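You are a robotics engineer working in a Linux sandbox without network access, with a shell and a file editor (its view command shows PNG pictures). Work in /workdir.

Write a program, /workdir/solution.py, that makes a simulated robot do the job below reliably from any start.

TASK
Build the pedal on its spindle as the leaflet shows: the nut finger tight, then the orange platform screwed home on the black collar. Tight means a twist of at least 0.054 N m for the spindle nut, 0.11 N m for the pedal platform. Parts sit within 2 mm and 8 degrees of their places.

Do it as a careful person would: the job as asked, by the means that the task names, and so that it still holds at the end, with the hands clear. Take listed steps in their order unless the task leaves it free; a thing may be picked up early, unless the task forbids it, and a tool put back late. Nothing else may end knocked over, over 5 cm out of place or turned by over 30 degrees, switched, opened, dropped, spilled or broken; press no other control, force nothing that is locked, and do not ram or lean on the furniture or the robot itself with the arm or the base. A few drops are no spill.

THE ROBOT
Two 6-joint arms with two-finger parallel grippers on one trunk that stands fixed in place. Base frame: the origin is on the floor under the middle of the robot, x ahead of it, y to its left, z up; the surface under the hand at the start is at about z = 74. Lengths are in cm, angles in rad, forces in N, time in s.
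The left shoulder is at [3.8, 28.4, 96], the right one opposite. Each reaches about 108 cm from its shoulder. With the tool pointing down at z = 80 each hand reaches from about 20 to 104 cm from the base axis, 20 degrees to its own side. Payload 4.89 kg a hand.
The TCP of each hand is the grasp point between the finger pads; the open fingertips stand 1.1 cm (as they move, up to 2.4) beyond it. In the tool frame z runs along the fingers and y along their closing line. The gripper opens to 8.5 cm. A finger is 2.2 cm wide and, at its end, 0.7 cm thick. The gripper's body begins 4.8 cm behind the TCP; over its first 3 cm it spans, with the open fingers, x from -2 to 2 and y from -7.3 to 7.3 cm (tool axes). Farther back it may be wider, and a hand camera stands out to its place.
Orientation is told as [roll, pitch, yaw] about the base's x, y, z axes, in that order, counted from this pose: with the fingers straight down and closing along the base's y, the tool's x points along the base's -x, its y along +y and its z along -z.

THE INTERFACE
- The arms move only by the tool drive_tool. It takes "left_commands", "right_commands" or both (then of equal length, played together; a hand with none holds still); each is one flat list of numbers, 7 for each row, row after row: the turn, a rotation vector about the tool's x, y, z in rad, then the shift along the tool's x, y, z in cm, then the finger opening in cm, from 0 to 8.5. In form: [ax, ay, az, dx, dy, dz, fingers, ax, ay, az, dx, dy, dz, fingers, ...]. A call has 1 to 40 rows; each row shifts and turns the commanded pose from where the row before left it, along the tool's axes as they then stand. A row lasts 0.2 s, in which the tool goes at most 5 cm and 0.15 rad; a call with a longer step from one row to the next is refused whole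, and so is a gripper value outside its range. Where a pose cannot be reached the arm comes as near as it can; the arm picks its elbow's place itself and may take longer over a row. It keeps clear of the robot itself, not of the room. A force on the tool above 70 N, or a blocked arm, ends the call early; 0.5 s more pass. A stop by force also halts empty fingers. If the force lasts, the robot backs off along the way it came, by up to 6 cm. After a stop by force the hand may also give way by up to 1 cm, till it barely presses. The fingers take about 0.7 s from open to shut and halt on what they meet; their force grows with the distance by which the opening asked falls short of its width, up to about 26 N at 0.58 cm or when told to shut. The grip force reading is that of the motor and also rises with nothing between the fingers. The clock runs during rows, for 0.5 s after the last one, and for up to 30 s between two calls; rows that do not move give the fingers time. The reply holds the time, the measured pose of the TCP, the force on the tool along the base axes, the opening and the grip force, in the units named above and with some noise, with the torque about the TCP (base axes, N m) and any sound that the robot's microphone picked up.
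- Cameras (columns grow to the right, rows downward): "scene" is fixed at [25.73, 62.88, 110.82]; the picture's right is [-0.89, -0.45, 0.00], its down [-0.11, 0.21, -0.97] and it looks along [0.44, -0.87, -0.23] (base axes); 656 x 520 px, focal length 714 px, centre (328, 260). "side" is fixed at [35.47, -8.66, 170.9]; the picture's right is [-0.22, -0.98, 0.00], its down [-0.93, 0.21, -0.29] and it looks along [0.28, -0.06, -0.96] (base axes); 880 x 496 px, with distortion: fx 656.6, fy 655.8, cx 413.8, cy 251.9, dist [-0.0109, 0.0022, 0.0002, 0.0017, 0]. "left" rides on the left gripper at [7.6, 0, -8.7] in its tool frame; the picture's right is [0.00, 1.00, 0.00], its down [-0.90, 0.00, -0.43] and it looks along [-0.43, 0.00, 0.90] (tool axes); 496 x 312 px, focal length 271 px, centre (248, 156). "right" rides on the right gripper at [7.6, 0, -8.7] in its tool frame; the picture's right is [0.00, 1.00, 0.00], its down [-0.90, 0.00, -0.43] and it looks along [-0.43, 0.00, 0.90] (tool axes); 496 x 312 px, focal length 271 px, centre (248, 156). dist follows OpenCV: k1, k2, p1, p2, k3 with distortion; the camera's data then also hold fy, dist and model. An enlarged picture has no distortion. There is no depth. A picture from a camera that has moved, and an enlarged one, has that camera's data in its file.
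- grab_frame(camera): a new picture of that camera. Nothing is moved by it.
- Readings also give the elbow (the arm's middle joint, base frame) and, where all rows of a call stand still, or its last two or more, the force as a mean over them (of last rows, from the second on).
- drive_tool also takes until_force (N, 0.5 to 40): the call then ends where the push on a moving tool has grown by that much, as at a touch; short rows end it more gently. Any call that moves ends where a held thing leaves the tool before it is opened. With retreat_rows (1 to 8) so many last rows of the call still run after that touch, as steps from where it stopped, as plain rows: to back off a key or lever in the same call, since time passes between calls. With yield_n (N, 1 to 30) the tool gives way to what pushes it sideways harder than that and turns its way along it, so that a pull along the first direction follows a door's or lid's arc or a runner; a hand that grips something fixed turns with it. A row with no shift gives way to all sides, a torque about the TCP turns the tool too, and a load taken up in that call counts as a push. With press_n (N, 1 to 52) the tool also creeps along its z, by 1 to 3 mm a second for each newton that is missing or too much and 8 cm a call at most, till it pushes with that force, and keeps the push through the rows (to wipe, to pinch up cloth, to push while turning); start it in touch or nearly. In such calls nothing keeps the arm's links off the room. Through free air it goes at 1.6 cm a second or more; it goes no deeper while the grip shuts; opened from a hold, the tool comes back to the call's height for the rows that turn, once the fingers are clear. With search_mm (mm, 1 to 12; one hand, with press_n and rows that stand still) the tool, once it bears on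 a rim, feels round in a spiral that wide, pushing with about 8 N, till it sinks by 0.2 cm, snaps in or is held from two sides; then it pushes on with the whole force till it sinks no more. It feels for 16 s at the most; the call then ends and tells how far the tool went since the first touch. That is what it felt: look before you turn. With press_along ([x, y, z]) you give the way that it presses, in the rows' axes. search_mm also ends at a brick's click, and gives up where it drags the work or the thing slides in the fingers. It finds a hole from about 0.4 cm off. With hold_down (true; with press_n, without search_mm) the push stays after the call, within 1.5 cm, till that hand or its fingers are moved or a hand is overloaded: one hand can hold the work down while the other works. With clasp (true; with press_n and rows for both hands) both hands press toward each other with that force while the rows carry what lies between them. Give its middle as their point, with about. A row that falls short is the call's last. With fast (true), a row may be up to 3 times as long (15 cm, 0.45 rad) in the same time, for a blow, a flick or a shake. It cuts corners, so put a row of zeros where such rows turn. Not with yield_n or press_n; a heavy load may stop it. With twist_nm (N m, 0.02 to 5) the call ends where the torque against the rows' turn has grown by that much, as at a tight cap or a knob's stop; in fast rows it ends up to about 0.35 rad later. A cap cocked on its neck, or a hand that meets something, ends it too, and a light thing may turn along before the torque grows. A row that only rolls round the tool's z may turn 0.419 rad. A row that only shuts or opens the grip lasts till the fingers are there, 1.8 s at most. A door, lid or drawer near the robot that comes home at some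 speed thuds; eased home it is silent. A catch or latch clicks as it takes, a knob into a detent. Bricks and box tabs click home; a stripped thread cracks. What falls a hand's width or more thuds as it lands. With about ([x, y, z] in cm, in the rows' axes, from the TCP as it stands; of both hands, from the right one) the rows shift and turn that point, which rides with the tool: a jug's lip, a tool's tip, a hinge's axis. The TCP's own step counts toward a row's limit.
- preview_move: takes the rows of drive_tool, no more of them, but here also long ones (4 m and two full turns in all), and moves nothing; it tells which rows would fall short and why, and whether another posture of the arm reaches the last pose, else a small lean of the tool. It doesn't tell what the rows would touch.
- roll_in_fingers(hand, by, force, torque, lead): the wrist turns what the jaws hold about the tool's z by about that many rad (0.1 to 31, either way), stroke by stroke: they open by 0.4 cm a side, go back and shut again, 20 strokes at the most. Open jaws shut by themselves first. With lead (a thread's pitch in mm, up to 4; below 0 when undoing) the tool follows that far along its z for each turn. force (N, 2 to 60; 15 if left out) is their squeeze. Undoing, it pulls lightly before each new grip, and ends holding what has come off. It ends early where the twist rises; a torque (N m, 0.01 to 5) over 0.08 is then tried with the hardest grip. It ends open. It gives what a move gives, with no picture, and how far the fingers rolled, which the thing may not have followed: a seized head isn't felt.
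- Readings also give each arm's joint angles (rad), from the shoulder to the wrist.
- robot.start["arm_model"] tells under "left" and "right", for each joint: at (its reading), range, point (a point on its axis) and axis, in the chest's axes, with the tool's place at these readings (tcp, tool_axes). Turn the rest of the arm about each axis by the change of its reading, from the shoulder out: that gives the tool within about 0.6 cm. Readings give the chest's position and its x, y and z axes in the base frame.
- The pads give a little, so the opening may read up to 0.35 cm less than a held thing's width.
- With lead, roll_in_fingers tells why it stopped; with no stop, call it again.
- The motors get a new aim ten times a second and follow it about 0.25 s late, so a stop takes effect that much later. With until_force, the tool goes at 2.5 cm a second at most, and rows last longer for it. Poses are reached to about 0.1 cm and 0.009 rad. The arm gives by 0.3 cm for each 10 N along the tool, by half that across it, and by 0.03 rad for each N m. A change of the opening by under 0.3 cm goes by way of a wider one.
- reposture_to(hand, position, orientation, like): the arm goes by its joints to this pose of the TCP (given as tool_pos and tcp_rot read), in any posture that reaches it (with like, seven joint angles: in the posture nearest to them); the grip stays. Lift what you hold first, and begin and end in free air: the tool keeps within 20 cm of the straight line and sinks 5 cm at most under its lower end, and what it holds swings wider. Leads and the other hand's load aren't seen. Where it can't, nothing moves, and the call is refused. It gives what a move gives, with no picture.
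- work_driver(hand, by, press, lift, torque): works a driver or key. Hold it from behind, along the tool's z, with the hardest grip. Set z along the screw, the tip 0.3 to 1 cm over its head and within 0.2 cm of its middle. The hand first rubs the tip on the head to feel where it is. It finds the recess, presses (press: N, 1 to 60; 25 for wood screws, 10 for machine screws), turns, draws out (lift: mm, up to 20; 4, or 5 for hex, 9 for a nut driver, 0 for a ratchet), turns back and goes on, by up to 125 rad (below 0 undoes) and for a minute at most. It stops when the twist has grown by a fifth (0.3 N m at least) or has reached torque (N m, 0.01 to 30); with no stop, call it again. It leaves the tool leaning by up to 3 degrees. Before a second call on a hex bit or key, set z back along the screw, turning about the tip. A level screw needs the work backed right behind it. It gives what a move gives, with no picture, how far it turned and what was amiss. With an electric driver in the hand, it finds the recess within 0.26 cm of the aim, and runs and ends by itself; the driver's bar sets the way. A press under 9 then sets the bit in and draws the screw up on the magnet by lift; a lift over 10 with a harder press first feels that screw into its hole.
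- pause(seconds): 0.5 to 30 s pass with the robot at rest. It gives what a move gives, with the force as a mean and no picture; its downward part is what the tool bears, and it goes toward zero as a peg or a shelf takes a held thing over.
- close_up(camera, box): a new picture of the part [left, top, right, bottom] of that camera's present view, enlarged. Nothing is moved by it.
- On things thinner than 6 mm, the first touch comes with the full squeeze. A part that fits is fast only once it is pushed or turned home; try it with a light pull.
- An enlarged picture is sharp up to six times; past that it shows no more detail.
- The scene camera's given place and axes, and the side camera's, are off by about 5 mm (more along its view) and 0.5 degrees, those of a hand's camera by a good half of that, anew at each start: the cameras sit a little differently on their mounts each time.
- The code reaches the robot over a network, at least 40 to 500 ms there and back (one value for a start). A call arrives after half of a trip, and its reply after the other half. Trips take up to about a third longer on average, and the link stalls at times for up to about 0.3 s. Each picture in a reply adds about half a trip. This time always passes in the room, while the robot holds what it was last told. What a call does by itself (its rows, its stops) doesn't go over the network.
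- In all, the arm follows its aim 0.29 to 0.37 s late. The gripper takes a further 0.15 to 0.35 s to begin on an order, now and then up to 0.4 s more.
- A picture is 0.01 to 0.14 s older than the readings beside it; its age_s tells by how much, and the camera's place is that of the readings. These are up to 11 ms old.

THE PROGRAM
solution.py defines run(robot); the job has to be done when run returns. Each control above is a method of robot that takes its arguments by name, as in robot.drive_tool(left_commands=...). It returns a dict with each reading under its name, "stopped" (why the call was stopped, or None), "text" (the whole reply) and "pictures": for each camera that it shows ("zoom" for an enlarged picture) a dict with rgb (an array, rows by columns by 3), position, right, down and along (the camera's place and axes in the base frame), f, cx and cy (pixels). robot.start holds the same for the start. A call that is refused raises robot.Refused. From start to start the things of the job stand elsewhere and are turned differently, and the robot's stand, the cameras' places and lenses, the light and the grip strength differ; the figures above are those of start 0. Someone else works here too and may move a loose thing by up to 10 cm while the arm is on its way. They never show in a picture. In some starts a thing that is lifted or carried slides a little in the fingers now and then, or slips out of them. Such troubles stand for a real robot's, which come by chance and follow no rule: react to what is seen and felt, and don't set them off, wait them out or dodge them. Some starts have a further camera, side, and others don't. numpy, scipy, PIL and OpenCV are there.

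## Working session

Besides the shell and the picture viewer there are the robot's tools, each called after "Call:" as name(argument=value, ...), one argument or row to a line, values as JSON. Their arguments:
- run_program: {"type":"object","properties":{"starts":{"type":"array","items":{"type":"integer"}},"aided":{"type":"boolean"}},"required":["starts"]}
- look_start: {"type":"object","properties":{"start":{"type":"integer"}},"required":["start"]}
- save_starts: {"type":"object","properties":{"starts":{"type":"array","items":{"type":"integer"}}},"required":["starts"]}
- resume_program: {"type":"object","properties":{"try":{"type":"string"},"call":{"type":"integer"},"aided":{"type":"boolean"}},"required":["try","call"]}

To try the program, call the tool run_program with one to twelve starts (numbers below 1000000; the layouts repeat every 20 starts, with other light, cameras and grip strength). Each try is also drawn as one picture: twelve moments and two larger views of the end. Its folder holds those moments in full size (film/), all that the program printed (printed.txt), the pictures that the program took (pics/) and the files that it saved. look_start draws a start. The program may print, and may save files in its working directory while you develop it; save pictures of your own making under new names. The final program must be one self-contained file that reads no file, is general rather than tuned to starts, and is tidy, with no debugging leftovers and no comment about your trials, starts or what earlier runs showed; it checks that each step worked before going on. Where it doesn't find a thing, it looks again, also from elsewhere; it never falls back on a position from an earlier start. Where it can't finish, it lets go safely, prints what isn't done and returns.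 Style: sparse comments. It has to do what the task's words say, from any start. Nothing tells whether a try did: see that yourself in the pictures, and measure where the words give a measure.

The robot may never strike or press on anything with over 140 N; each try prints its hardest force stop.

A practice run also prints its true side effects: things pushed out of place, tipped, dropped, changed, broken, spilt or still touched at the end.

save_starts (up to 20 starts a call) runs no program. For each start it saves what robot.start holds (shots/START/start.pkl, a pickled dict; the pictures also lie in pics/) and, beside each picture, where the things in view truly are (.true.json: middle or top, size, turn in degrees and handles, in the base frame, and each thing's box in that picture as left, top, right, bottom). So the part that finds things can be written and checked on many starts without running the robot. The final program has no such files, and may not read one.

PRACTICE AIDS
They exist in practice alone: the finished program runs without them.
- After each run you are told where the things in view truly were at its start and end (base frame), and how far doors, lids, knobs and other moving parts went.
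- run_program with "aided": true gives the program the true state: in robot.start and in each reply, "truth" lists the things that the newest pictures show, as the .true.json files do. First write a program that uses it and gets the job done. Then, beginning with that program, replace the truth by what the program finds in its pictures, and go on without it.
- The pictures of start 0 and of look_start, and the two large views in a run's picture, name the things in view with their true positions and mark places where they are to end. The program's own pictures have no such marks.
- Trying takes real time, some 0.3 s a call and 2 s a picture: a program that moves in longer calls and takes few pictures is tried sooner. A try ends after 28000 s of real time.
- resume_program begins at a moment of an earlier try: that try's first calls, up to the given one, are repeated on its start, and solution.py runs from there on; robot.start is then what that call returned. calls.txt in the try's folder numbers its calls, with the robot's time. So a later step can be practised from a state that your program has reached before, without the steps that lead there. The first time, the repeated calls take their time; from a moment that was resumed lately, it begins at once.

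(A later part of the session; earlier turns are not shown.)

```bash
cd /workdir; cat src/70_hand.py
```

```text
# ---- What a hand can do at the bench

GLANCES = [(0, 0), (-.9, 0), (.9, 0), (0, .4), (-1.6, .2), (1.6, .2), (-.5, .6), (.5, .6), (-.6, -.4), (.6, -.4)]


class Hand(Arm):
    bench = load = last_place = None

    def route(self, goal, axes):
        """Waypoints up to a safe height, across, and down to this pose."""
        safe, step = self.bench.cruising_height(), 4.
        if self.load:
            safe, step = safe + max(0, self.load.middle[2] + self.load.kind.half - 3.5), 2.
        start, end = (at_height(point, max(point[2], safe)) for point in (self.aim, goal))
        halfway = pointing(*(yaw_and_pitch(self.aim_axes) + yaw_and_pitch(axes)) / 2)
        return [(start, self.aim_axes, 2.), ((start + end) / 2, halfway, step), (end, axes, step), (goal, axes, 2.)]

    def travel(self, goal, axes):
        self.go(self.route(goal, axes))
        self.check_load()

    def park(self):
        self.travel(self.bench.spindle(29) + [-18, 32 * self.sign, 0], pointing())

    def holds(self):
        return self.load is not None and self.read('finger_gap') > self.load.gap - .35

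    def check_load(self):
        if self.load and not self.holds():
            raise Mishap(f'the {self.load.kind.name} has slipped out')

    def held(self):
        return self.load.part(*self.pose())

    def glance(self, point, zoom, distance=27.):
        """Up to three pictures of this point, from sides on which nothing stands in the way."""
        relief, points = Relief(self.bench, point), gripper_points(OPEN, OPEN)

        def hidden(angles):
            ray = point - np.arange(1.8, 14, .3)[:, None] * (pointing(*angles) @ CAMERA_AXES[:, 2])
            return np.any(relief.heights(ray) > np.maximum(ray[:, 2], point[2] + 2))
        poses, views, self.opening = [], [], OPEN
        for angles in sorted(GLANCES, key=hidden):
            axes = pointing(*angles)
            tcp = viewpoint(point, axes, distance)
            tcp[2] = max(tcp[2], self.bench.cruising_height() - 1)
            if len(poses) < 3 and relief.room(tcp + points @ axes.T) > .4 and self.reaches(self.route(tcp, axes)):
                poses.append((tcp, axes))
        poses.sort(key=lambda pose: yaw_and_pitch(pose[1])[0], reverse=bool(yaw_and_pitch(self.aim_axes)[0] > 0))
        for tcp, axes in poses:
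            self.travel(tcp, axes)
            views.append(self.look(point, zoom))
        return views

    def examine(self, rough, wanted):
        """Measures a part from close by; gives None if it turns out to be none."""
        bench, kind = self.bench, rough.kind
        views = self.glance(rough.middle, kind.zoom)
        if len(views) < 2:
            return None
        rivals = [other for other in wanted if other is kind or {other, kind} == {BEARING, NUT}]
        part = max((fit_part(other, rough.middle, views, bench) for other in rivals), key=lambda p: p.evidence)
        return part if bench.allows(part) and plausible(part, views) else None

    def locate(self, kind, wanted):
        """Yields the loose parts of this kind, looking farther and farther round the place where one should be."""
        bench, known = self.bench, []
        for place in bench.lookouts(self.last_place):
            bench.update(wanted, self.glance(place + kind.half * UP, max(1., .3 * kind.zoom)))
            for rough in sorted((p for p in bench.loose if p.kind is kind), key=lambda p: p.tilt - p.match):
                if not any(overlap(rough, other) for other in known):
                    bench.loose.remove(rough)
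                    part = self.examine(rough, wanted)
                    if part:
                        bench.loose.append(part)
                        known.append(part)
                        if part.kind is kind:
                            yield part

    def grip(self, width):
        """Shuts the fingers gently on a part of this width."""
        steps = max(1, int((self.opening - width) / .32))
        for opening in np.linspace(self.opening, width, steps + 1)[1:]:
            self.fingers(opening)
        gap = self.fingers(0)
        if abs(gap - width) > .25:
            raise Mishap('the fingers have missed the part')
        return gap

    def take(self, part, grasp):
        """Goes down over the part, as far as planned or until the fingertips touch, and grips it."""
        self.move(grasp.tcp + 2.2 * UP, grasp.axes, 1.)
        self.feel(grasp.tcp + .3 * UP, 4, .3)
        if self.pose()[0][2] < grasp.tcp[2] + .55:
            self.feel(grasp.tcp - .12 * UP, 3, .08)
        if self.pose()[0][2] > grasp.tcp[2] + .3:
            raise Mishap('something is in the way of the fingers')
        gap = self.grip(part.kind.width)
        self.load = Load(part, *self.pose())
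        self.load.middle[1], self.load.gap = 0, gap

    def pick(self, part, grasp):
        kind, self.last_place = part.kind, part.middle
        self.opening = grasp.opening
        self.travel(grasp.tcp + 4 * UP, grasp.axes)
        view = self.look(part.middle, min(kind.zoom, 4))
        now = refine(part, [Edges(view, part.middle, .03 * kind.grain)], np.eye(6)[:2], .06)
        if apart(now.middle, part.middle) > .25 or not plausible(now, [view]):
            raise Mishap(f'the {kind.name} has been moved')
        self.take(part, grasp)
        self.bench.loose.remove(part)
        self.move(self.aim + (4.2 if kind is PLATFORM else 2.2) * UP, step=.5)
        self.check_load()

    def let_go(self):
        width = self.load.kind.width if self.load else self.read('finger_gap')
        self.load = None
        self.fingers(min(OPEN, width + .9))

    def set_down(self, lying=False):
        """Sets what the hand holds down on open ground in front of the plates."""
        bench = self.bench
        near = bench.spindle(0) + [-14, np.clip(self.aim[1] - bench.stand.middle[1], -16, 16), 0]
        places = free_places(self.load, setting_down(self.load, lying)[0], near, bench, Relief(bench, near))
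        for tcp, axes in itertools.islice(places, 40):
            if self.reaches(self.route(tcp, axes)):
                self.travel(tcp + 1.5 * UP, axes)
                self.feel(tcp - .2 * UP, 3, .15)
                self.last_place = self.held().middle
                return self.let_go()
        raise GiveUp(f'there is no room to set the {self.load.kind.name} down')

    def fetch(self, kind, wanted):
        """Takes up a part of this kind, upright and from above; one that lies awkwardly is first moved."""
        for part in self.locate(kind, wanted):
            relief = Relief(self.bench, part.middle, part)
            grasp = mounting_grasp(part, self.bench, relief)
            if grasp:
                return self.pick(part, grasp)
            for grasp, lying in shifting_grasps(part, self.bench, relief)[:200]:
                if self.reaches(self.route(grasp.tcp, grasp.axes)):
                    self.pick(part, grasp)
                    self.set_down(lying)
                    raise Mishap(f'the {kind.name} had to be moved first')
        raise GiveUp(f'no {kind.name} is to be found where the fingers can take it')

    def search(self, width, force=8.):
        """Presses the load down, feeling round in a spiral this wide (mm) if it bears on a rim."""
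        stop = self.drive([[0] * 6 + [self.opening]] * 2, press_n=force, search_mm=width)
        self.aim, self.aim_axes = self.pose()
        self.check_load()
        return stop or ''

    def slide_on(self, below, yaw=0.):
        """Lowers the load down the spindle until it bears on something under this height."""
        for width in (3, 3, 4, 6):
            height = min(self.held().bottom()[2] - self.bench.top, TIP + .3)
            self.feel(self.load.upright_at(self.bench.spindle(height), yaw)[0], 3, axes=pointing(yaw))
            self.search(width)
            if self.held().bottom()[2] < self.bench.top + below:
                return
            self.move(self.aim + .4 * UP, step=.4)
        raise Mishap(f'the {self.load.kind.name} does not go onto the spindle')

    def start_thread(self, yaw, stroke):
        """Sets the nut on the spindle's tip and turns it, until a light pull shows that the thread has caught."""
        for attempt in range(5):
            self.roll(yaw_and_pitch(self.aim_axes)[0] - yaw)
            self.settle(*self.load.upright_at(self.bench.spindle(TIP + .35), yaw))
            self.feel(self.aim - UP, 2.5, .05)
            if attempt:
                self.search(3, 3.)
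            self.roll(stroke, .3, press_n=3)
            self.check_load()
            resting = self.aim
            if self.feel(resting + .4 * UP, 3, .06) and self.holds():
                return self.follow([(resting, self.aim_axes, .2)])
            self.check_load()
            self.move(self.aim + .4 * UP, step=.4)
        raise Mishap('the nut does not catch on the thread')

    def inspect(self, kind, lowest):
        """The part of this kind that sits on the spindle at this height or above, if there is one."""
        point, views = self.bench.spindle(lowest + kind.half), []
        self.opening = OPEN
        for yaw in (-.5, .5) if self.aim_axes[0, 1] > 0 else (.5, -.5):
            axes = pointing(yaw, -.55)
            tcp = viewpoint(point, axes, 27)
            self.travel(at_height(tcp, max(tcp[2], self.bench.cruising_height())), axes)
            views.append(self.look(point + UP * (kind is not PLATFORM), min(kind.zoom, 4)))
        edges = [Edges(view, point, .03 * kind.grain) for view in views]
        rises = np.arange(-.2, max(TIP - lowest, 1) + .2, .04)[:, None] * UP
        stances = [axes for axes in kind.stances() if axes[2, 2] > .99]
        part = max((best_shift(Part(kind, point, axes), edges, rises) for axes in stances), key=lambda p: p.evidence)
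        part = refine(part, [Edges(view, point, .02 * kind.grain) for view in views], all_freedoms(part), .04)
        return part if plausible(part, views) and apart(part.middle, point) < .5 else None

    def roll(self, angle, step=.4, lead=0., **options):
        """Turns about the tool's z, sinking by lead for each turn; tells why it stopped, if it did."""
        n, sink = int(np.ceil(abs(angle) / step)), lead * angle / (2 * np.pi)
        stop = self.drive([[0, 0, angle / n, 0, 0, sink / n, self.opening]] * n, **options)
        self.aim, self.aim_axes = self.aim + sink * self.aim_axes[:, 2], self.aim_axes @ rot([0, 0, angle])
        if stop or 'press_n' in options:
            self.aim, self.aim_axes = self.pose()
        return stop

    def twist(self, readings):
        """The mean twist with which the tool is tightening."""
        values = []
        for _ in range(readings):
            self.note(self.robot.pause(seconds=.5))
            values.append(self.read('wrist_torque')[2])
        return np.mean(values)

    def tighten(self, goal, most, step=.04):
        """Turns on in small steps until the twist has reached the goal; gives the twist at the end."""
        for _ in range(int(most / step)):
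            self.roll(step)
            if self.read('wrist_torque')[2] > goal - .04 and self.twist(5) > goal:
                break
        return self.twist(6)
```

```bash
cd /workdir; cat src/80_job.py
```

```text
# ---- The job

STACK = [(SEAL, 5.55), (COLLAR, 5.95), (BEARING, 7.8), (SLEEVE, 8.3), (BEARING, 10.5)]
NUT_SEAT, PLATFORM_SEAT, THREAD_PITCH = 11.05, 6.95, .1
NUT_TWIST, PLATFORM_TWIST = .054, .11
RIGHT_SHOULDER = np.array([3.8, -28.4, 96])
HOLD_YAW, HOLD_POSTURE = -.5, [.5, .2, 0, 1.7, .3, -1.57, 0]
TOUR = [(4, 0, -.35, 32), (14, -1.1, 0, 30), (5, 0, 0, 29), (16, 0, .45, 31), (6, 1.1, 0, 29), (15, .5, -.35, 32)]


class Job:
    def __init__(self, robot):
        readings = dict(robot.start)
        self.robot = robot
        self.hands = self.left, self.right = [Hand(robot, side, readings) for side in ('left', 'right')]
        self.bench = self.way_back = None
        self.todo = [kind for kind, _ in STACK] + [NUT, PLATFORM]

    def wanted(self, kind):
        """The kinds of part to look out for along with this one."""
        return [other for other in dict.fromkeys(self.todo) if (other is PLATFORM) == (kind is PLATFORM)]

    def find_stand(self):
        sightings = [s for hand in self.hands for s in find_plates(View(hand, self.robot.start['pictures'][hand.side]))]
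        for (x, y), hand in itertools.product([(52, 16), (66, 20), (52, 40), (40, 16)], self.hands):
            if any(count == 4 and plate.name == 'stand' for count, plate in sightings):
                break
            hand.move(np.array([x, y * hand.sign, 112.]), pointing())
            sightings += find_plates(hand.look())
        if not best_plate(sightings, 'stand'):
            raise GiveUp('the stand is nowhere to be seen')
        return best_plate(sightings, 'stand').middle

    def survey(self):
        """Both cameras tour the plates, which gives their places and the cameras' exact mounts."""
        middle, views = self.find_stand(), []
        for hand in self.hands:
            hand.move(at_height(hand.aim, max(hand.aim[2], middle[2] + 29)))
        for nearer in (0, 3, -3):
            for hand, other in itertools.permutations(self.hands):
                other.move(middle + [-18, 32 * other.sign, 29], pointing())
                for aside, yaw, pitch, distance in TOUR:
                    axes = pointing(yaw * hand.sign, pitch)
                    hand.move(viewpoint(middle + [-nearer, aside * hand.sign, 0], axes, distance), axes)
                    views.append(hand.look())
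            sightings = [s for view in views for s in find_plates(view)]
            plates = [best_plate(sightings, name, middle) for name in PLATES]
            if all(plates) and calibrate(self.hands, views, plates):
                for hand in self.hands:
                    balance_colours(hand, views, plates[1:])
                self.bench = self.left.bench = self.right.bench = Bench(plates, views)
                self.right.last_place = self.bench.pegs[-2].place
                next(self.right.locate(PLATFORM, [PLATFORM]), None)
                return self.right.park()
        raise GiveUp('the stand and the trays could not be measured')

    def recover(self, hand):
        """Empties a hand after a mishap."""
        if hand.holds():
            hand.set_down()
        elif hand.load:
            hand.last_place = hand.held().middle
        hand.let_go()

    def mount(self, hand, kind, seat, put_on, tray):
        """Fetches a part and puts it on, again and again until it is seen on the spindle; gives its pose there."""
        hand.last_place, trouble = tray.middle, None
        for _ in range(10):
            try:
                hand.fetch(kind, self.wanted(kind))
                hand.travel(*hand.load.upright_at(self.bench.spindle(TIP + 1.5), 0))
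                put_on()
            except Mishap as mishap:
                trouble = mishap
                self.recover(hand)
                if apart(hand.last_place, self.bench.spindle(0)) > 3:
                    continue
            part = hand.inspect(kind, seat)
            if part:
                return part
        raise GiveUp(str(trouble or f'the {kind.name} does not stay on the spindle'))

    def stack(self, kind, seat):
        hand, bench = self.left, self.bench

        def put_on():
            hand.slide_on((STEP if seat < STEP else TIP) - .5)
            hand.last_place = bench.spindle(0)
            hand.let_go()
        part = self.mount(hand, kind, seat, put_on, bench.trays[0])
        if part.bottom()[2] > bench.top + seat + (1.4 if kind is SEAL else .17):
            raise GiveUp(f'the {kind.name} is stuck')
        bench.fitted.append(Part(kind, bench.spindle(seat + kind.half), np.eye(3)))

    def yaw_from_shoulder(self, turn):
        """The right hand's yaw over the spindle when its wrist is turned so far from the middle of its range."""
        return min(bearing_of(self.bench.spindle(0) - RIGHT_SHOULDER) + turn, 3.05)

    def screw_nut(self):
        hand, bench = self.right, self.bench
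        yaw, stroke = self.yaw_from_shoulder(2.7), 5 * np.pi / 3

        def put_on():
            hand.start_thread(yaw, stroke)
            hand.last_place = bench.spindle(0)
            hand.let_go()
        nut = self.mount(hand, NUT, NUT_SEAT, put_on, bench.trays[1])
        for _ in range(3):
            twist = self.run_down(nut, yaw, stroke)
            nut = hand.inspect(NUT, NUT_SEAT)
            if not nut:
                nut = self.mount(hand, NUT, NUT_SEAT, put_on, bench.stand)
            elif twist > NUT_TWIST + .02 and nut.bottom()[2] < bench.top + NUT_SEAT + .17:
                return bench.fitted.append(nut)
        raise GiveUp('the nut does not come tight on its seat')

    def run_down(self, nut, yaw, stroke):
        """Turns the nut down stroke by stroke with a light grip, then tightens it; gives the twist reached."""
        hand, bench = self.right, self.bench
        yaw -= (yaw + np.pi / 2 - bearing_of(nut.axes[:, 0])) % (np.pi / 3)
        stroke -= np.pi / 3 * (yaw - stroke < self.yaw_from_shoulder(-2.9))
        height, twist = nut.bottom()[2] - bench.top, 0.
        hand.opening = 2.
        hand.travel(bench.spindle(TIP + 4), pointing(yaw))
        for _ in range(12):
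            hand.roll(yaw_and_pitch(hand.aim_axes)[0] - yaw)
            hand.settle(bench.spindle(max(height, NUT_SEAT) + .17 + tip_reach(1)), pointing(yaw), .08)
            if hand.fingers(NUT.width - .25) < NUT.width - .15:
                break
            if hand.roll(stroke, .3, THREAD_PITCH, twist_nm=.05):
                twist = self.tighten_nut()
                if twist > NUT_TWIST + .02:
                    break
            height -= THREAD_PITCH * stroke / (2 * np.pi)
            hand.fingers(2.)
        hand.fingers(2.)
        return twist

    def tighten_nut(self):
        hand = self.right
        hand.fingers(2.)
        room = yaw_and_pitch(hand.aim_axes)[0] - self.yaw_from_shoulder(-2.9)
        if room < 1.5:
            hand.roll(-2 * np.pi / 3)
        hand.settle(self.bench.spindle(NUT_SEAT + .17 + tip_reach(1)), pointing(yaw_and_pitch(hand.aim_axes)[0]), .08)
        hand.fingers(0)
        return hand.tighten(NUT_TWIST + .04, 1.4)

    def hold_collar(self):
        """The left hand takes the collar from the side, under the platform's frame; gives the way back."""
        hand, bench = self.left, self.bench
        axes, ahead = pointing(HOLD_YAW + np.pi, 1.45), heading(HOLD_YAW)
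        grip = bench.spindle(6.15) - 1.61 * axes[:, 2]
        way = [hand.aim, at_height(grip - 16 * ahead, bench.top + 21), at_height(grip - 10 * ahead, bench.top + 11.2),
               grip - 4 * ahead]
        self.way_back = way[::-1], hand.read('joint angles')
        hand.opening = 5.
        hand.repose(hand.aim, axes, HOLD_POSTURE)
        hand.go([(point, axes, 2.5) for point in way[1:]])
        hand.settle(way[-1], axes)
        hand.feel(hand.aim + 4 * ahead, 6, .4)
        if apart(hand.pose()[0], grip) > .5:
            raise Mishap('something is in the way of the collar')
        hand.fingers(3.1)
        hand.grip(COLLAR.width)

    def release_collar(self):
        hand, (way, posture), self.way_back = self.left, self.way_back, None
        hand.fingers(5.)
        way = [point for point in way if point[2] > hand.aim[2] - .5]
        hand.go([(point, hand.aim_axes, 2.5) for point in way])
        hand.repose(hand.aim, pointing(), posture)

    def grip_hub(self, platform, turn):
        """The right hand takes the top of the platform's hub, with its wrist turned up to so far."""
        hand, most = self.right, self.yaw_from_shoulder(turn)
        yaw = most - (most + np.pi / 2 - bearing_of(platform.axes[:, 0])) % np.pi
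        tcp = at_height(self.bench.spindle(0), platform.middle[2] + PLATFORM.half + .2)
        hand.opening = 3.4
        hand.travel(tcp + 3.4 * UP, pointing(yaw))
        hand.settle(tcp + 2.6 * UP, pointing(yaw), .08)
        hand.feel(hand.aim - 2.6 * UP, 5, .4)
        if hand.pose()[0][2] > tcp[2] + .5:
            raise Mishap('the fingers have come down on the platform')
        hand.fingers(2.6)
        hand.grip(PLATFORM.width)

    def follow_hand(self, platform, before):
        turned = yaw_and_pitch(self.right.pose()[1])[0] - yaw_and_pitch(before)[0]
        return platform.moved(np.zeros(3), turned * UP)

    def screw_home(self, platform):
        """Screws the platform onto the held collar by half turns; gives the twist reached."""
        hand, twist = self.right, 0.
        hand.travel(self.bench.spindle(TIP + 14), pointing())
        try:
            self.hold_collar()
            for _ in range(14):
                self.grip_hub(platform, 2.9)
                before = hand.pose()[1]
                if hand.roll(np.pi, .25, THREAD_PITCH, twist_nm=.06):
                    room = yaw_and_pitch(hand.aim_axes)[0] - self.yaw_from_shoulder(-2.9)
                    twist = hand.tighten(PLATFORM_TWIST + .05, min(room, 1.3))
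                platform = self.follow_hand(platform, before)
                platform.middle[2] = max(platform.middle[2] - THREAD_PITCH / 2,
                                         self.bench.top + PLATFORM_SEAT + PLATFORM.half)
                hand.fingers(3.4)
                if twist > PLATFORM_TWIST + .015:
                    break
        except Mishap:
            hand.fingers(3.4)
        hand.move(self.bench.spindle(TIP + 14), step=1.5)
        if self.way_back:
            self.release_collar()
        return twist

    def screw_platform(self):
        hand, bench = self.right, self.bench

        def put_on():
            yaw = self.yaw_from_shoulder(2.2)
            hand.roll(yaw_and_pitch(hand.aim_axes)[0] - yaw, .25)
            hand.slide_on(TIP - 2.3, yaw)
            hand.last_place = bench.spindle(0)
            hand.let_go()
            bench.fitted.append(Part(PLATFORM, bench.spindle(STEP + PLATFORM.half), np.eye(3)))
        platform = self.mount(hand, PLATFORM, PLATFORM_SEAT, put_on, bench.trays[1])
        for _ in range(3):
            twist = self.screw_home(platform)
            platform = hand.inspect(PLATFORM, PLATFORM_SEAT) or platform
            if twist > PLATFORM_TWIST + .015 and platform.bottom()[2] < bench.top + PLATFORM_SEAT + .2:
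                return self.align(platform)
        raise GiveUp('the platform does not come tight on the collar')

    def align(self, platform):
        """Spins the finished pedal until its frame lies along the stand, as in the leaflet."""
        hand = self.right
        for _ in range(4):
            error = wrap(bearing_of(platform.axes[:, 0]) - self.bench.stand.yaw, np.pi)
            if abs(error) < .05:
                return
            self.grip_hub(platform, 1.5)
            hand.roll(wrap(yaw_and_pitch(hand.aim_axes)[0] + np.pi / 2 - self.bench.stand.yaw, np.pi), .15)
            hand.fingers(3.4)
            hand.move(hand.aim + 3.4 * UP, step=1.)
            platform = hand.inspect(PLATFORM, PLATFORM_SEAT) or platform
        raise GiveUp('the platform does not stay in line with the stand')

    def build(self):
        self.survey()
        for kind, seat in STACK:
            self.stack(kind, seat)
            self.todo.remove(kind)
        self.left.park()
        self.screw_nut()
        self.todo.remove(NUT)
        self.screw_platform()
        self.todo.remove(PLATFORM)
        self.right.park()


def run(robot):
    job = Job(robot)
    try:
        job.build()
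    except (GiveUp, Mishap) as trouble:
        print(f'Not done: {", ".join(kind.name for kind in job.todo)} ({trouble}).')
```

```bash
cd /workdir; cat src/50_bench.py src/60_grasps.py; cat devrun.py; cat tools/build.sh tools/sub.py tools/tr.sh
```

```text
# ---- What stands on the table; the heights here count from the top of the plates

TABLE, SHOULDER, STEP, TIP = -.8, 1.2, 7.8, 11.85
SPINDLE = [(1.5, 4.6), (.95, 5.55), (.55, STEP), (.3, TIP)]
Peg = namedtuple('Peg', 'place shoulder pin height')
PEGS = {'small parts': [Peg((-5, 2.5), .75, .52, 1.7), Peg((-5, -2.5), .475, .29, 1.8), Peg((0, 0), .475, .29, 3.),
                        Peg((4.8, 2.5), .475, .29, 1.8), Peg((4.8, -2.5), .875, .55, 2.7)],
        'large parts': [Peg((3.52, 0), 1., .65, 4.8), Peg((-5, 3), .475, .29, 1.9)]}


def without_specks(mask, size):
    return cv2.morphologyEx(mask.astype(np.uint8), cv2.MORPH_OPEN, np.ones((size, size), np.uint8))


class Bench:
    """The fixtures, the loose parts last seen, the parts on the spindle, and whatever else takes up room."""
    corner, size, cell = np.array([10., -100.]), np.array([120., 200.]), .25

    def __init__(self, plates, views):
        self.stand, *self.trays = self.plates = plates
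        self.top = self.stand.middle[2] - SCREW_HEAD
        self.pegs = [peg._replace(place=at_height(tray.place(peg.place), self.top))
                     for tray in self.trays for peg in PEGS[tray.name]]
        self.loose, self.fitted = [], []
        self.clutter, self.margin = self.map_ground(views)

    def spindle(self, height):
        return at_height(self.stand.middle, self.top + height)

    def cruising_height(self):
        return max(shape[:, 2].max() for shape in self.spindle_shapes()) + 5.3

    def map_ground(self, views):
        """Two maps: how high clutter may rise where all views miss the table, and how far open ground extends."""
        grid = level_grid(*zip(self.corner, self.corner + self.size), self.top + TABLE, self.cell)
        free = np.any([plate.covers(grid, .8) for plate in self.plates], 0)
        around = np.any([plate.covers(grid, 3) for plate in self.plates], 0) & ~free
        seen = np.zeros_like(free)
        for view in views:
            pixels = view.project(grid)
            visible = view.inside(pixels) & (view.sample(pixels, view.past_fingers(.6)) > .9)
            tones = view.sample(pixels, view.tones())
            unlike = abs(tones - np.median(tones[visible & around], 0))
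            free |= without_specks(visible & np.all(unlike < [.7, .12, .12], -1), 7) > 0
            seen |= visible
        blocked = without_specks(~free, 9)
        depth, margin = (cv2.distanceTransform(mask, cv2.DIST_L2, 5) * self.cell for mask in (blocked, 1 - blocked))
        highest = np.where(grid[..., 0] > self.stand.middle[0] - 8, 28, 2)
        return np.minimum(2.1 * depth + 1, highest) * (depth > 0) * seen, margin

    def lookup(self, chart, points):
        cells = np.clip((points[..., :2] - self.corner) / self.cell + .5, 0, np.array(chart.shape) - 1)
        return chart[cells[..., 0].astype(int), cells[..., 1].astype(int)]

    def lookouts(self, near):
        """Places to look at in turn, from this one outward, so as to cover the open ground."""
        places = (self.spindle(0) + level_grid((-17, 20), (-48, 49), 0, 12)).reshape(-1, 3)
        places = places[self.lookup(self.margin, places) > 0]
        return [at_height(near, self.top)] + sorted(places, key=lambda place: apart(place, near))

    def floors_near(self, spot, peg_within=0.):
        """The heights at which a part near this spot may rest."""
        floors = [self.top] if any(plate.covers(spot, 1) for plate in self.plates) else []
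        if not any(plate.covers(spot, -1) for plate in self.plates):
            floors.append(self.top + TABLE)
        if any(apart(peg.place, spot) < peg_within for peg in self.pegs):
            floors.append(self.top + SHOULDER)
        return floors

    def floor_under(self, part):
        return self.top + (0 if any(plate.covers(part.middle, .3) for plate in self.plates) else TABLE)

    def allows(self, part):
        """Whether a loose part can be here: on open ground, and neither sunk nor afloat."""
        lowest = part.points()[:, 2].min()
        in_clutter = self.lookup(self.clutter, part.points()).mean() > .3 * part.kind.half ** 2
        return not in_clutter and self.top + TABLE - .3 < lowest < self.top + SHOULDER + .8

    def spindle_shapes(self):
        lows = [0] + [high for _, high in SPINDLE]
        shapes = [self.spindle(0) + np.r_[circle(r, low)[0], circle(r, high)[0]]
                  for (r, high), low in zip(SPINDLE, lows)]
        return shapes + [part.points() for part in self.fitted]

    def shapes(self, without=None):
        """Convex obstacles, each as some points on it."""
        shapes = [plate.corners() - SCREW_HEAD * UP for plate in self.plates] + self.spindle_shapes()
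        for peg in self.pegs:
            shapes += [peg.place + circle(peg.shoulder, SHOULDER)[0], peg.place + circle(peg.pin, peg.height)[0]]
        return shapes + [part.points() for part in self.loose if part is not without]

    def update(self, kinds, views):
        """Looks for parts of these kinds in the views, and forgets those that the views should have shown."""
        parts = detect(kinds, views, self)

        def stale(old):
            in_view = sum(view.inside(view.project(old.middle), 20) for view in views) > len(views) / 2
            return old.kind in kinds and in_view or any(overlap(old, part) for part in parts)
        self.loose = [old for old in self.loose if not stale(old)] + parts


class Relief:
    """The height of everything round a point, grown sideways by several margins."""
    cell, half, margins = .06, 30., (.06, .12, .24, .42)

    def __init__(self, bench, middle, without=None):
        self.corner = middle[:2] - self.half
        grid = level_grid(*zip(self.corner, self.corner + 2 * self.half), 0, self.cell)
        heights = np.zeros(grid.shape[:2], np.float32)
        for shape in sorted(bench.shapes(without), key=lambda points: points[:, 2].max()):
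            fill_hull(heights, (shape[:, :2] - self.corner)[:, ::-1] / self.cell, shape[:, 2].max())
        heights = np.maximum(heights, bench.top + TABLE + bench.lookup(bench.clutter, grid)).astype(np.float32)
        sizes = [2 * round(margin / self.cell) + 1 for margin in self.margins]
        self.layers = [cv2.dilate(heights, cv2.getStructuringElement(cv2.MORPH_ELLIPSE, (n, n))) for n in sizes]

    def heights(self, points, layer=0):
        cells = np.clip((points[..., :2] - self.corner) / self.cell + .5, 0, min(self.layers[0].shape) - 1)
        return self.layers[layer][cells[..., 0].astype(int), cells[..., 1].astype(int)]

    def room(self, points):
        """The widest margin by which all these points are clear, or zero."""
        room = 0
        for layer, margin in enumerate(self.margins):
            if (points[:, 2] < self.heights(points, layer) + .02).any():
                break
            room = margin
        return room


def overlap(a, b):
    return np.linalg.norm(a.middle - b.middle) < .75 * (a.kind.radius + b.kind.radius)


def colour_spots(kind, view, bench):
    """Places on the table or the plates where this view shows a patch of the kind's colour."""
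    cue = kind.colour(*np.moveaxis(view.tones(), 2, 0)) * view.past_fingers()
    screws = [screw + circle(SCREW_R + .15, 0)[0] for plate in bench.plates for screw in plate.screws()]
    for shape in screws + bench.spindle_shapes():
        fill_hull(cue, view.project(shape + .12 * unit(shape - shape.mean(0))), 0)
    level = bench.top + kind.half
    size = (kind.radius + kind.half) / 2 * view.scale(view.on_level(view.centre, level))
    patches = cv2.GaussianBlur(cue.astype(np.float32), (0, 0), .7 * size)
    spots = view.on_level(peaks(patches, .13, int(2 * size) | 1, 30)[:, ::-1], level)
    return spots[bench.lookup(bench.clutter, spots) < 2 + 3 * kind.half][:6]


def detect(kinds, views, bench):
    """The loose parts of these kinds that the views show."""
    fits = []
    for kind in kinds:
        tried = []
        for i, view in enumerate(views):
            for spot in colour_spots(kind, view, bench):
                ray = unit(spot - view.origin)
                if all(np.linalg.norm(np.cross(old - spot, ray)) > max(kind.radius, kind.half) for old in tried):
                    part = fit_part(kind, spot, views[i:] + views[:i], bench)
                    if bench.allows(part) and plausible(part, views):
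                        fits.append(part)
                    tried.append(part.middle if part in fits else spot)
    parts = []
    for part in sorted(fits, key=lambda p: -p.evidence):
        if not any(overlap(part, other) for other in parts):
            parts.append(part)
    return parts


# ---- Choosing grasps

FINGER_HALF, TIP_CLEARANCE, LOWEST_PITCH, HIGHEST_PITCH = 1.1, .03, -.66, .924
Grasp = namedtuple('Grasp', 'tcp axes opening')


class Load:
    """A part in the fingers, in the tool's axes."""

    def __init__(self, part, tcp, tool):
        self.kind, self.middle, self.axes = part.kind, (part.middle - tcp) @ tool, tool.T @ part.axes
        self.gap = part.kind.width

    def part(self, tcp, tool):
        return Part(self.kind, tcp + tool @ self.middle, tool @ self.axes)

    def upright_pitch(self):
        return np.arctan2(self.axes[0, 2], -self.axes[2, 2])

    def upright_at(self, point, yaw):
        """The tool's pose that holds the part upright with its lower end at this point."""
        axes = pointing(yaw, self.upright_pitch())
        return point - axes @ (self.middle - self.kind.half * self.axes[:, 2]), axes


def gripper_points(gap, opening):
    """Points on those faces of the gripper that can be its underside, in the tool's axes."""
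    points = []
    for box, spacing in zip(finger_boxes(gap, opening) + BODY_BOXES, (.15, .25, .4, .5, .5, .5, .8, 1.2)):
        x, y, z = (np.linspace(low, high, int((high - low) / spacing) + 2) for low, high in box)
        points += [*itertools.product(x, y, z[-1:]), *itertools.product(x[[0, -1]], y, z[:-1])]
    return np.r_[points, np.array(points) * [1, -1, 1]]


def closing_yaws(part, step=.09):
    """Yaws at which the fingers close squarely across the part."""
    if abs(part.axes[2, 2]) < .99:
        yaws = bearing_of(part.axes[:, 2]) + np.array([0, np.pi])
    elif part.kind.flats:
        yaws = bearing_of(part.axes[:, 0]) + np.pi / 2 + np.linspace(0, 2 * np.pi, part.kind.flats, endpoint=False)
    else:
        yaws = np.arange(-2.34, 2.4, step)
    return [yaw for yaw in wrap(yaws) if abs(yaw) < 2.4 or abs(part.axes[2, 2]) < .99]


def grasp_at(part, axes, aside, depth, floor):
    """The TCP that has the part's grip point so far aside and so far behind the tips, or as deep as the floor lets."""
    kind = part.kind
    tips = part.middle + part.axes[:, 2] * kind.grip_at + axes @ [-aside, 0, depth]
    short = floor + TIP_CLEARANCE - (tips[2] - FINGER_HALF * abs(axes[2, 0]))
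    return tips - axes[:, 2] * (tip_reach(kind.width) + max(short, 0) / -axes[2, 2])


def openings(kind):
    return [(kind.width + extra, gripper_points(kind.width, kind.width + extra)) for extra in (1., .6)]


def mounting_grasp(part, bench, relief):
    """The best grasp from straight above with which the part can go onto the spindle, if there is one."""
    if part.tilt > .01:
        return None
    kind, floor, options = part.kind, bench.floor_under(part), []
    for opening, points in openings(kind):
        for yaw, aside in itertools.product(closing_yaws(part), [0] if kind.flats else [0, -.3, .3]):
            axes = pointing(yaw)
            tcp = grasp_at(part, axes, aside, kind.grip_depth, floor)
            room = relief.room(tcp + points @ axes.T)
            if room:
                merit = np.log(room) + 1.5 * opening - .2 * abs(yaw) - 3 * abs(aside)
                options.append((merit, Grasp(tcp, axes, opening)))
    return max(options, key=lambda option: option[0])[1] if options else None


def purchase(load):
    """The length over which the part touches the pads."""
    kind = load.kind
    along = np.linspace(*kind.cylinders[0][1:], 21)
    x, _, z = (load.middle + along[:, None] * load.axes[:, 2]).T
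    return np.mean((abs(x) < FINGER_HALF - .12) & (z < tip_reach(kind.width) - .06)) * np.ptp(along)


def setting_down(load, lying):
    """The pitch at which to set the load down, how far it then leans, and how far it has to fall."""
    kind = load.kind
    wanted = wrap(load.upright_pitch() + np.pi * np.array([-.5, .5] if lying else [0, kind.reversible]))
    pitches = np.clip(wanted, LOWEST_PITCH, HIGHEST_PITCH)
    best = np.argmin(abs(wanted - pitches))
    axes = pointing(0, pitches[best])
    fingers_end = axes[2, 2] * tip_reach(kind.width) - FINGER_HALF * abs(axes[2, 0])
    drop = load.part(np.zeros(3), axes).points()[:, 2].min() - fingers_end + TIP_CLEARANCE
    return pitches[best], abs(wanted - pitches)[best], max(drop, 0)


def shifting_grasps(part, bench, relief):
    """Ways, best first, to move the part into the open: (grasp, whether it has to be laid on its side for now)."""
    kind, floor, options = part.kind, bench.floor_under(part), []
    may_lean = {False: .58 * np.arctan(kind.radius / kind.half), True: .15}
    sweeps = openings(kind)
    for yaw, pitch in itertools.product(closing_yaws(part, .26), np.linspace(LOWEST_PITCH, HIGHEST_PITCH, 13)):
        axes = pointing(yaw, pitch)
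        for aside, lying in itertools.product(np.linspace(-1.4, 1.4, 29), (False, True)):
            tcp = grasp_at(part, axes, aside, .5, floor)
            load = Load(part, tcp, axes)
            hold = purchase(load) / min(np.ptp(kind.cylinders[0][1:]), .8)
            if hold < .45 or lying and (part.tilt < 1 or kind.half < .8 * kind.radius):
                continue
            put_pitch, lean, drop = setting_down(load, lying)
            if lean > may_lean[lying] or drop > .7:
                continue
            for opening, points in sweeps:
                room = relief.room(tcp + points @ axes.T)
                if room:
                    merit = .5 * np.log(room) + opening + 2 * min(hold, 1) - 2 * drop - 1.5 * lean - 3 * lying
                    merit -= .8 * abs(aside) + .4 * abs(pitch) + .4 * abs(put_pitch) + .1 * abs(yaw)
                    options.append((merit, Grasp(tcp, axes, opening), lying))
    return [option[1:] for option in sorted(options, key=lambda option: -option[0])]


def free_places(load, pitch, near, bench, relief):
    """Poses, nearest first, at which the load can be let go on open, level ground well away from any edge."""
    kind, points = load.kind, gripper_points(load.kind.width, load.kind.width + 1)
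    spots = (near * [1, 1, 0] + level_grid((-12, 13), (-18, 19), 0, 1.5)).reshape(-1, 3)
    spots = spots[bench.lookup(bench.margin, spots) > 7]
    around = np.concatenate([circle(r, 0)[0] for r in np.arange(0, 4 + max(kind.radius, kind.half), .4)])
    for spot in sorted(spots, key=lambda spot: apart(spot, near)):
        floors = relief.heights(spot + around)
        if np.ptp(floors) > .01 or floors.max() > bench.top + .01:
            continue
        for yaw in np.array([0, .4, -.4, .7, -.7, 1, -1, 1.3, -1.3]) * np.pi / 2:
            axes = pointing(yaw, pitch)
            lowest = min(load.part(np.zeros(3), axes).points()[:, 2].min(), (points @ axes[2]).min() - TIP_CLEARANCE)
            tcp = at_height(spot - axes @ load.middle, floors[0] - lowest)
            if relief.room(tcp + points @ axes.T) > .4:
                yield tcp, axes


"""Dev wrapper: traces calls of the program and logs pictures."""
import functools, time, traceback, pickle, builtins, numpy as np
OUT=[]
def print(*a): OUT.append(' '.join(str(x) for x in a))
def fmt(x):
    n=type(x).__name__
    if n=='Part':
        return f"<{x.kind.name} {np.round(x.middle,2).tolist()} tilt{np.degrees(x.tilt):.0f} yaw{np.degrees(np.arctan2(x.axes[1,0],x.axes[0,0])):.0f} m{x.match:.2f} e{x.evidence:.1f}>"
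    if n in('Kind','Hexagon','Frame'): return x.name
    if n=='Grasp': return f"G({np.round(x.tcp,2).tolist()} {fmt(x.axes)} op{x.opening:.2f})"
    if n in('Hand','Arm'): return x.side
    if isinstance(x,np.ndarray):
        if x.shape==(3,3):
            yaw=np.arctan2(-x[0,1],x[1,1]); return f"yp({yaw:.2f},{np.arctan2(-x[0,2]*np.cos(yaw)-x[1,2]*np.sin(yaw),-x[2,2]):.2f})"
        return str(np.round(x,2).tolist()) if x.size<8 else f'arr{x.shape}'
    if isinstance(x,(float,np.floating)): return f'{x:.3f}'
    if isinstance(x,(list,tuple)): return '['+', '.join(fmt(i) for i in x[:7])+(f' ..{len(x)}' if len(x)>7 else '')+']'
    if isinstance(x,str): return x[:70]
    if x is None or isinstance(x,(int,bool,np.bool_)): return str(x)
    return n
class Spy:
    def __init__(s,robot):
        s._r=robot; s.start=robot.start; s.Refused=robot.Refused; s.log=[]; s.stack=[]; s.n=0; s.seen={}
        s.last={k:v for k,v in robot.start.items() if k not in('pictures','arm_model','truth','text')}
        s.truth=robot.start.get('truth')
    def __getattr__(s,name):
        f=getattr(s._r,name)
        def call(**k):
            s.n+=1; r=f(**k)
            s.last.update({a:b for a,b in r.items() if a not in('pictures','arm_model','truth','text')})
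            snd=[l for l in r['text'].split('\n') if 'sound' in l.lower()]
            if snd: print('      SOUND',snd)
            if r.get('stopped') and 'as much as was asked' not in r['stopped'] and 'sank and bears' not in r['stopped']: print('      STOP',name,r['stopped'][:230])
            for c,p in (r.get('pictures') or {}).items():
                s.truth=r.get('truth')
                s.log.append(dict(p,cam=k.get('camera'),read=dict(s.last),truth=r.get('truth'),tag='/'.join(s.stack[-2:]),n=s.n))
            return r
        return call
def short(t): return f"{t['name'].split()[-1]} {t['centre']} y{t['yaw']:.0f} t{t['tilt']}"
def install(P,spy,trace,quiet=()):
    def wrap(owner,name):
        f=getattr(owner,name)
        @functools.wraps(f)
        def g(*a,**k):
            d=len(spy.stack); hand=a[0] if a and type(a[0]).__name__=='Hand' else None
            args=', '.join(fmt(x) for x in a if x is not hand and type(x).__name__ not in('Job','Bench','Relief'))
            head=f"{' '*d}{hand.side[0]+'.' if hand else ''}{name}({args[:170]}{' '+fmt(list(k.items())) if k else ''})"
            if name not in quiet: print(f"n{spy.n} t{spy.last['clock']:.0f} {head}")
            spy.stack.append(name); t=time.process_time(); n0=len(spy.log)
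            try: r=f(*a,**k)
            except BaseException as e:
                print(f"n{spy.n} {head} RAISED {type(e).__name__} {str(e)[:150]}"); raise
            finally: spy.stack.pop()
            out=f"n{spy.n} t{spy.last['clock']:.0f} {head if name in quiet else ' '*d+name} -> {fmt(r)}"
            if hand:
                h=hand.side; L=spy.last
                out+=f" | at {L[h+'_tool_pos']} d{(hand.pose()[0]-hand.aim).round(2).tolist()} F{L[h+'_contact_force']} Tz{L[h+'_wrist_torque'][2]} gap{L[h+'_finger_gap']}/{L[h+'_grip_force']}"
                if hand.load and name in('take','search'): out+=f" load{hand.load.middle.round(2).tolist()} bot{(hand.held().bottom()-hand.bench.spindle(0)).round(2).tolist()}"
            if len(spy.log)>n0 and name not in('survey','stack','fetch','screw_nut','screw_platform'): out+=f" pic{len(spy.log)-1}"
            if type(r).__name__=='Part' and spy.truth:
                tt=[t for t in spy.truth if r.kind.name in t['name']]
                if tt: out+=' TRUE '+short(min(tt,key=lambda t:np.linalg.norm(t['centre']-r.middle)))
            if time.process_time()-t>3 and name in quiet: out+=f' cpu{time.process_time()-t:.0f}'
            print(out); return r
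        setattr(owner,name,g)
    for n in trace:
        owner=next((o for o in(P.Job,P.Hand,P) if hasattr(o,n)),None)
        if owner is not None: wrap(owner,n)
LOUD='stack screw_nut screw_platform pick set_down start_thread screw_home align'.split()
QUIET='survey calibrate examine detect take search slide_on recover fetch inspect roll twist tighten repose run_down hold_collar release_collar grip_hub grip'.split()
def main(robot,P,body=None,loud=(),quiet=()):
    spy=Spy(robot); jobs=[]
    init=P.Job.__init__
    def i2(s,r): init(s,r); jobs.append(s)
    P.Job.__init__=i2
    install(P,spy,LOUD+QUIET+list(loud)+list(quiet),QUIET+list(quiet))
    try: (body or P.run)(spy)
    except Exception: print(traceback.format_exc()); builtins.print(traceback.format_exc()[-300:])
    finally:
        j=jobs[0] if jobs else None; st=None
        if j is not None and j.bench is not None:
            st=dict(plates=[(p.name,p.middle,p.yaw) for p in j.bench.plates],clutter=j.bench.clutter.astype(np.float16),margin=j.bench.margin.astype(np.float16),cams={h.side:(h.mount,h.grey) for h in j.hands})
            print('PLATES',[(p.middle.round(3).tolist(),round(p.yaw,4)) for p in j.bench.plates])
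        pickle.dump(dict(log=spy.log,state=st),open('log.pkl','wb'))
        print('END clock',spy.last['clock'],'calls',spy.n,'pics',len(spy.log)); builtins.print(OUT[-1]); open('trace.txt','w').write('\n'.join(OUT)+'\n')
def restore(P,robot,run):
    """A Job with the calibration of an earlier try."""
    st=pickle.load(open(f'/workdir/runs/{run}/log.pkl','rb'))['state']
    job=P.Job(robot); plates=[P.Plate(*p) for p in st['plates']]
    old=P.Bench.map_ground; P.Bench.map_ground=lambda s,v: (st['clutter'].astype(float),st['margin'].astype(float))
    job.bench=job.left.bench=job.right.bench=P.Bench(plates,[]); P.Bench.map_ground=old
    for h in job.hands: h.mount,h.grey=st['cams'][h.side]
    return job
def true_of(spy,name,near):
    tt=[t for t in spy.truth or [] if name in t['name']]
    return short(min(tt,key=lambda t:np.linalg.norm(np.array(t['centre'])-near))) if tt else None
#!/bin/sh
cd /workdir; cat src/*.py > prog.py
def sub(f,*pairs):
    f='/workdir/'+f; s=open(f).read()
    for a,b in pairs:
        assert a in s,(f,a); s=s.replace(a,b)
    open(f,'w').write(s)
def between(f,a,b,new):
    f='/workdir/'+f; s=open(f).read(); i=s.index(a); j=s.index(b,i) if b else len(s)
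    open(f,'w').write(s[:i]+new+s[j:])
#!/bin/sh
# usage: tr.sh run pattern [width]
f=/workdir/runs/$1/trace.txt; [ -f $f ] || f=/workdir/runs/$1/printed.txt
grep -E "$2" $f | sed -e 's/stopped in row \([0-9]*\) ([a-z]* hand): the force on the tool changed by as[a-z ]*/FSTOP\1 /' -e 's/\[View, View, View\]//' -e 's/\[[a-z, ]*platform\],* *//' -e 's/, /,/g' | cut -c1-${3:-230}
```

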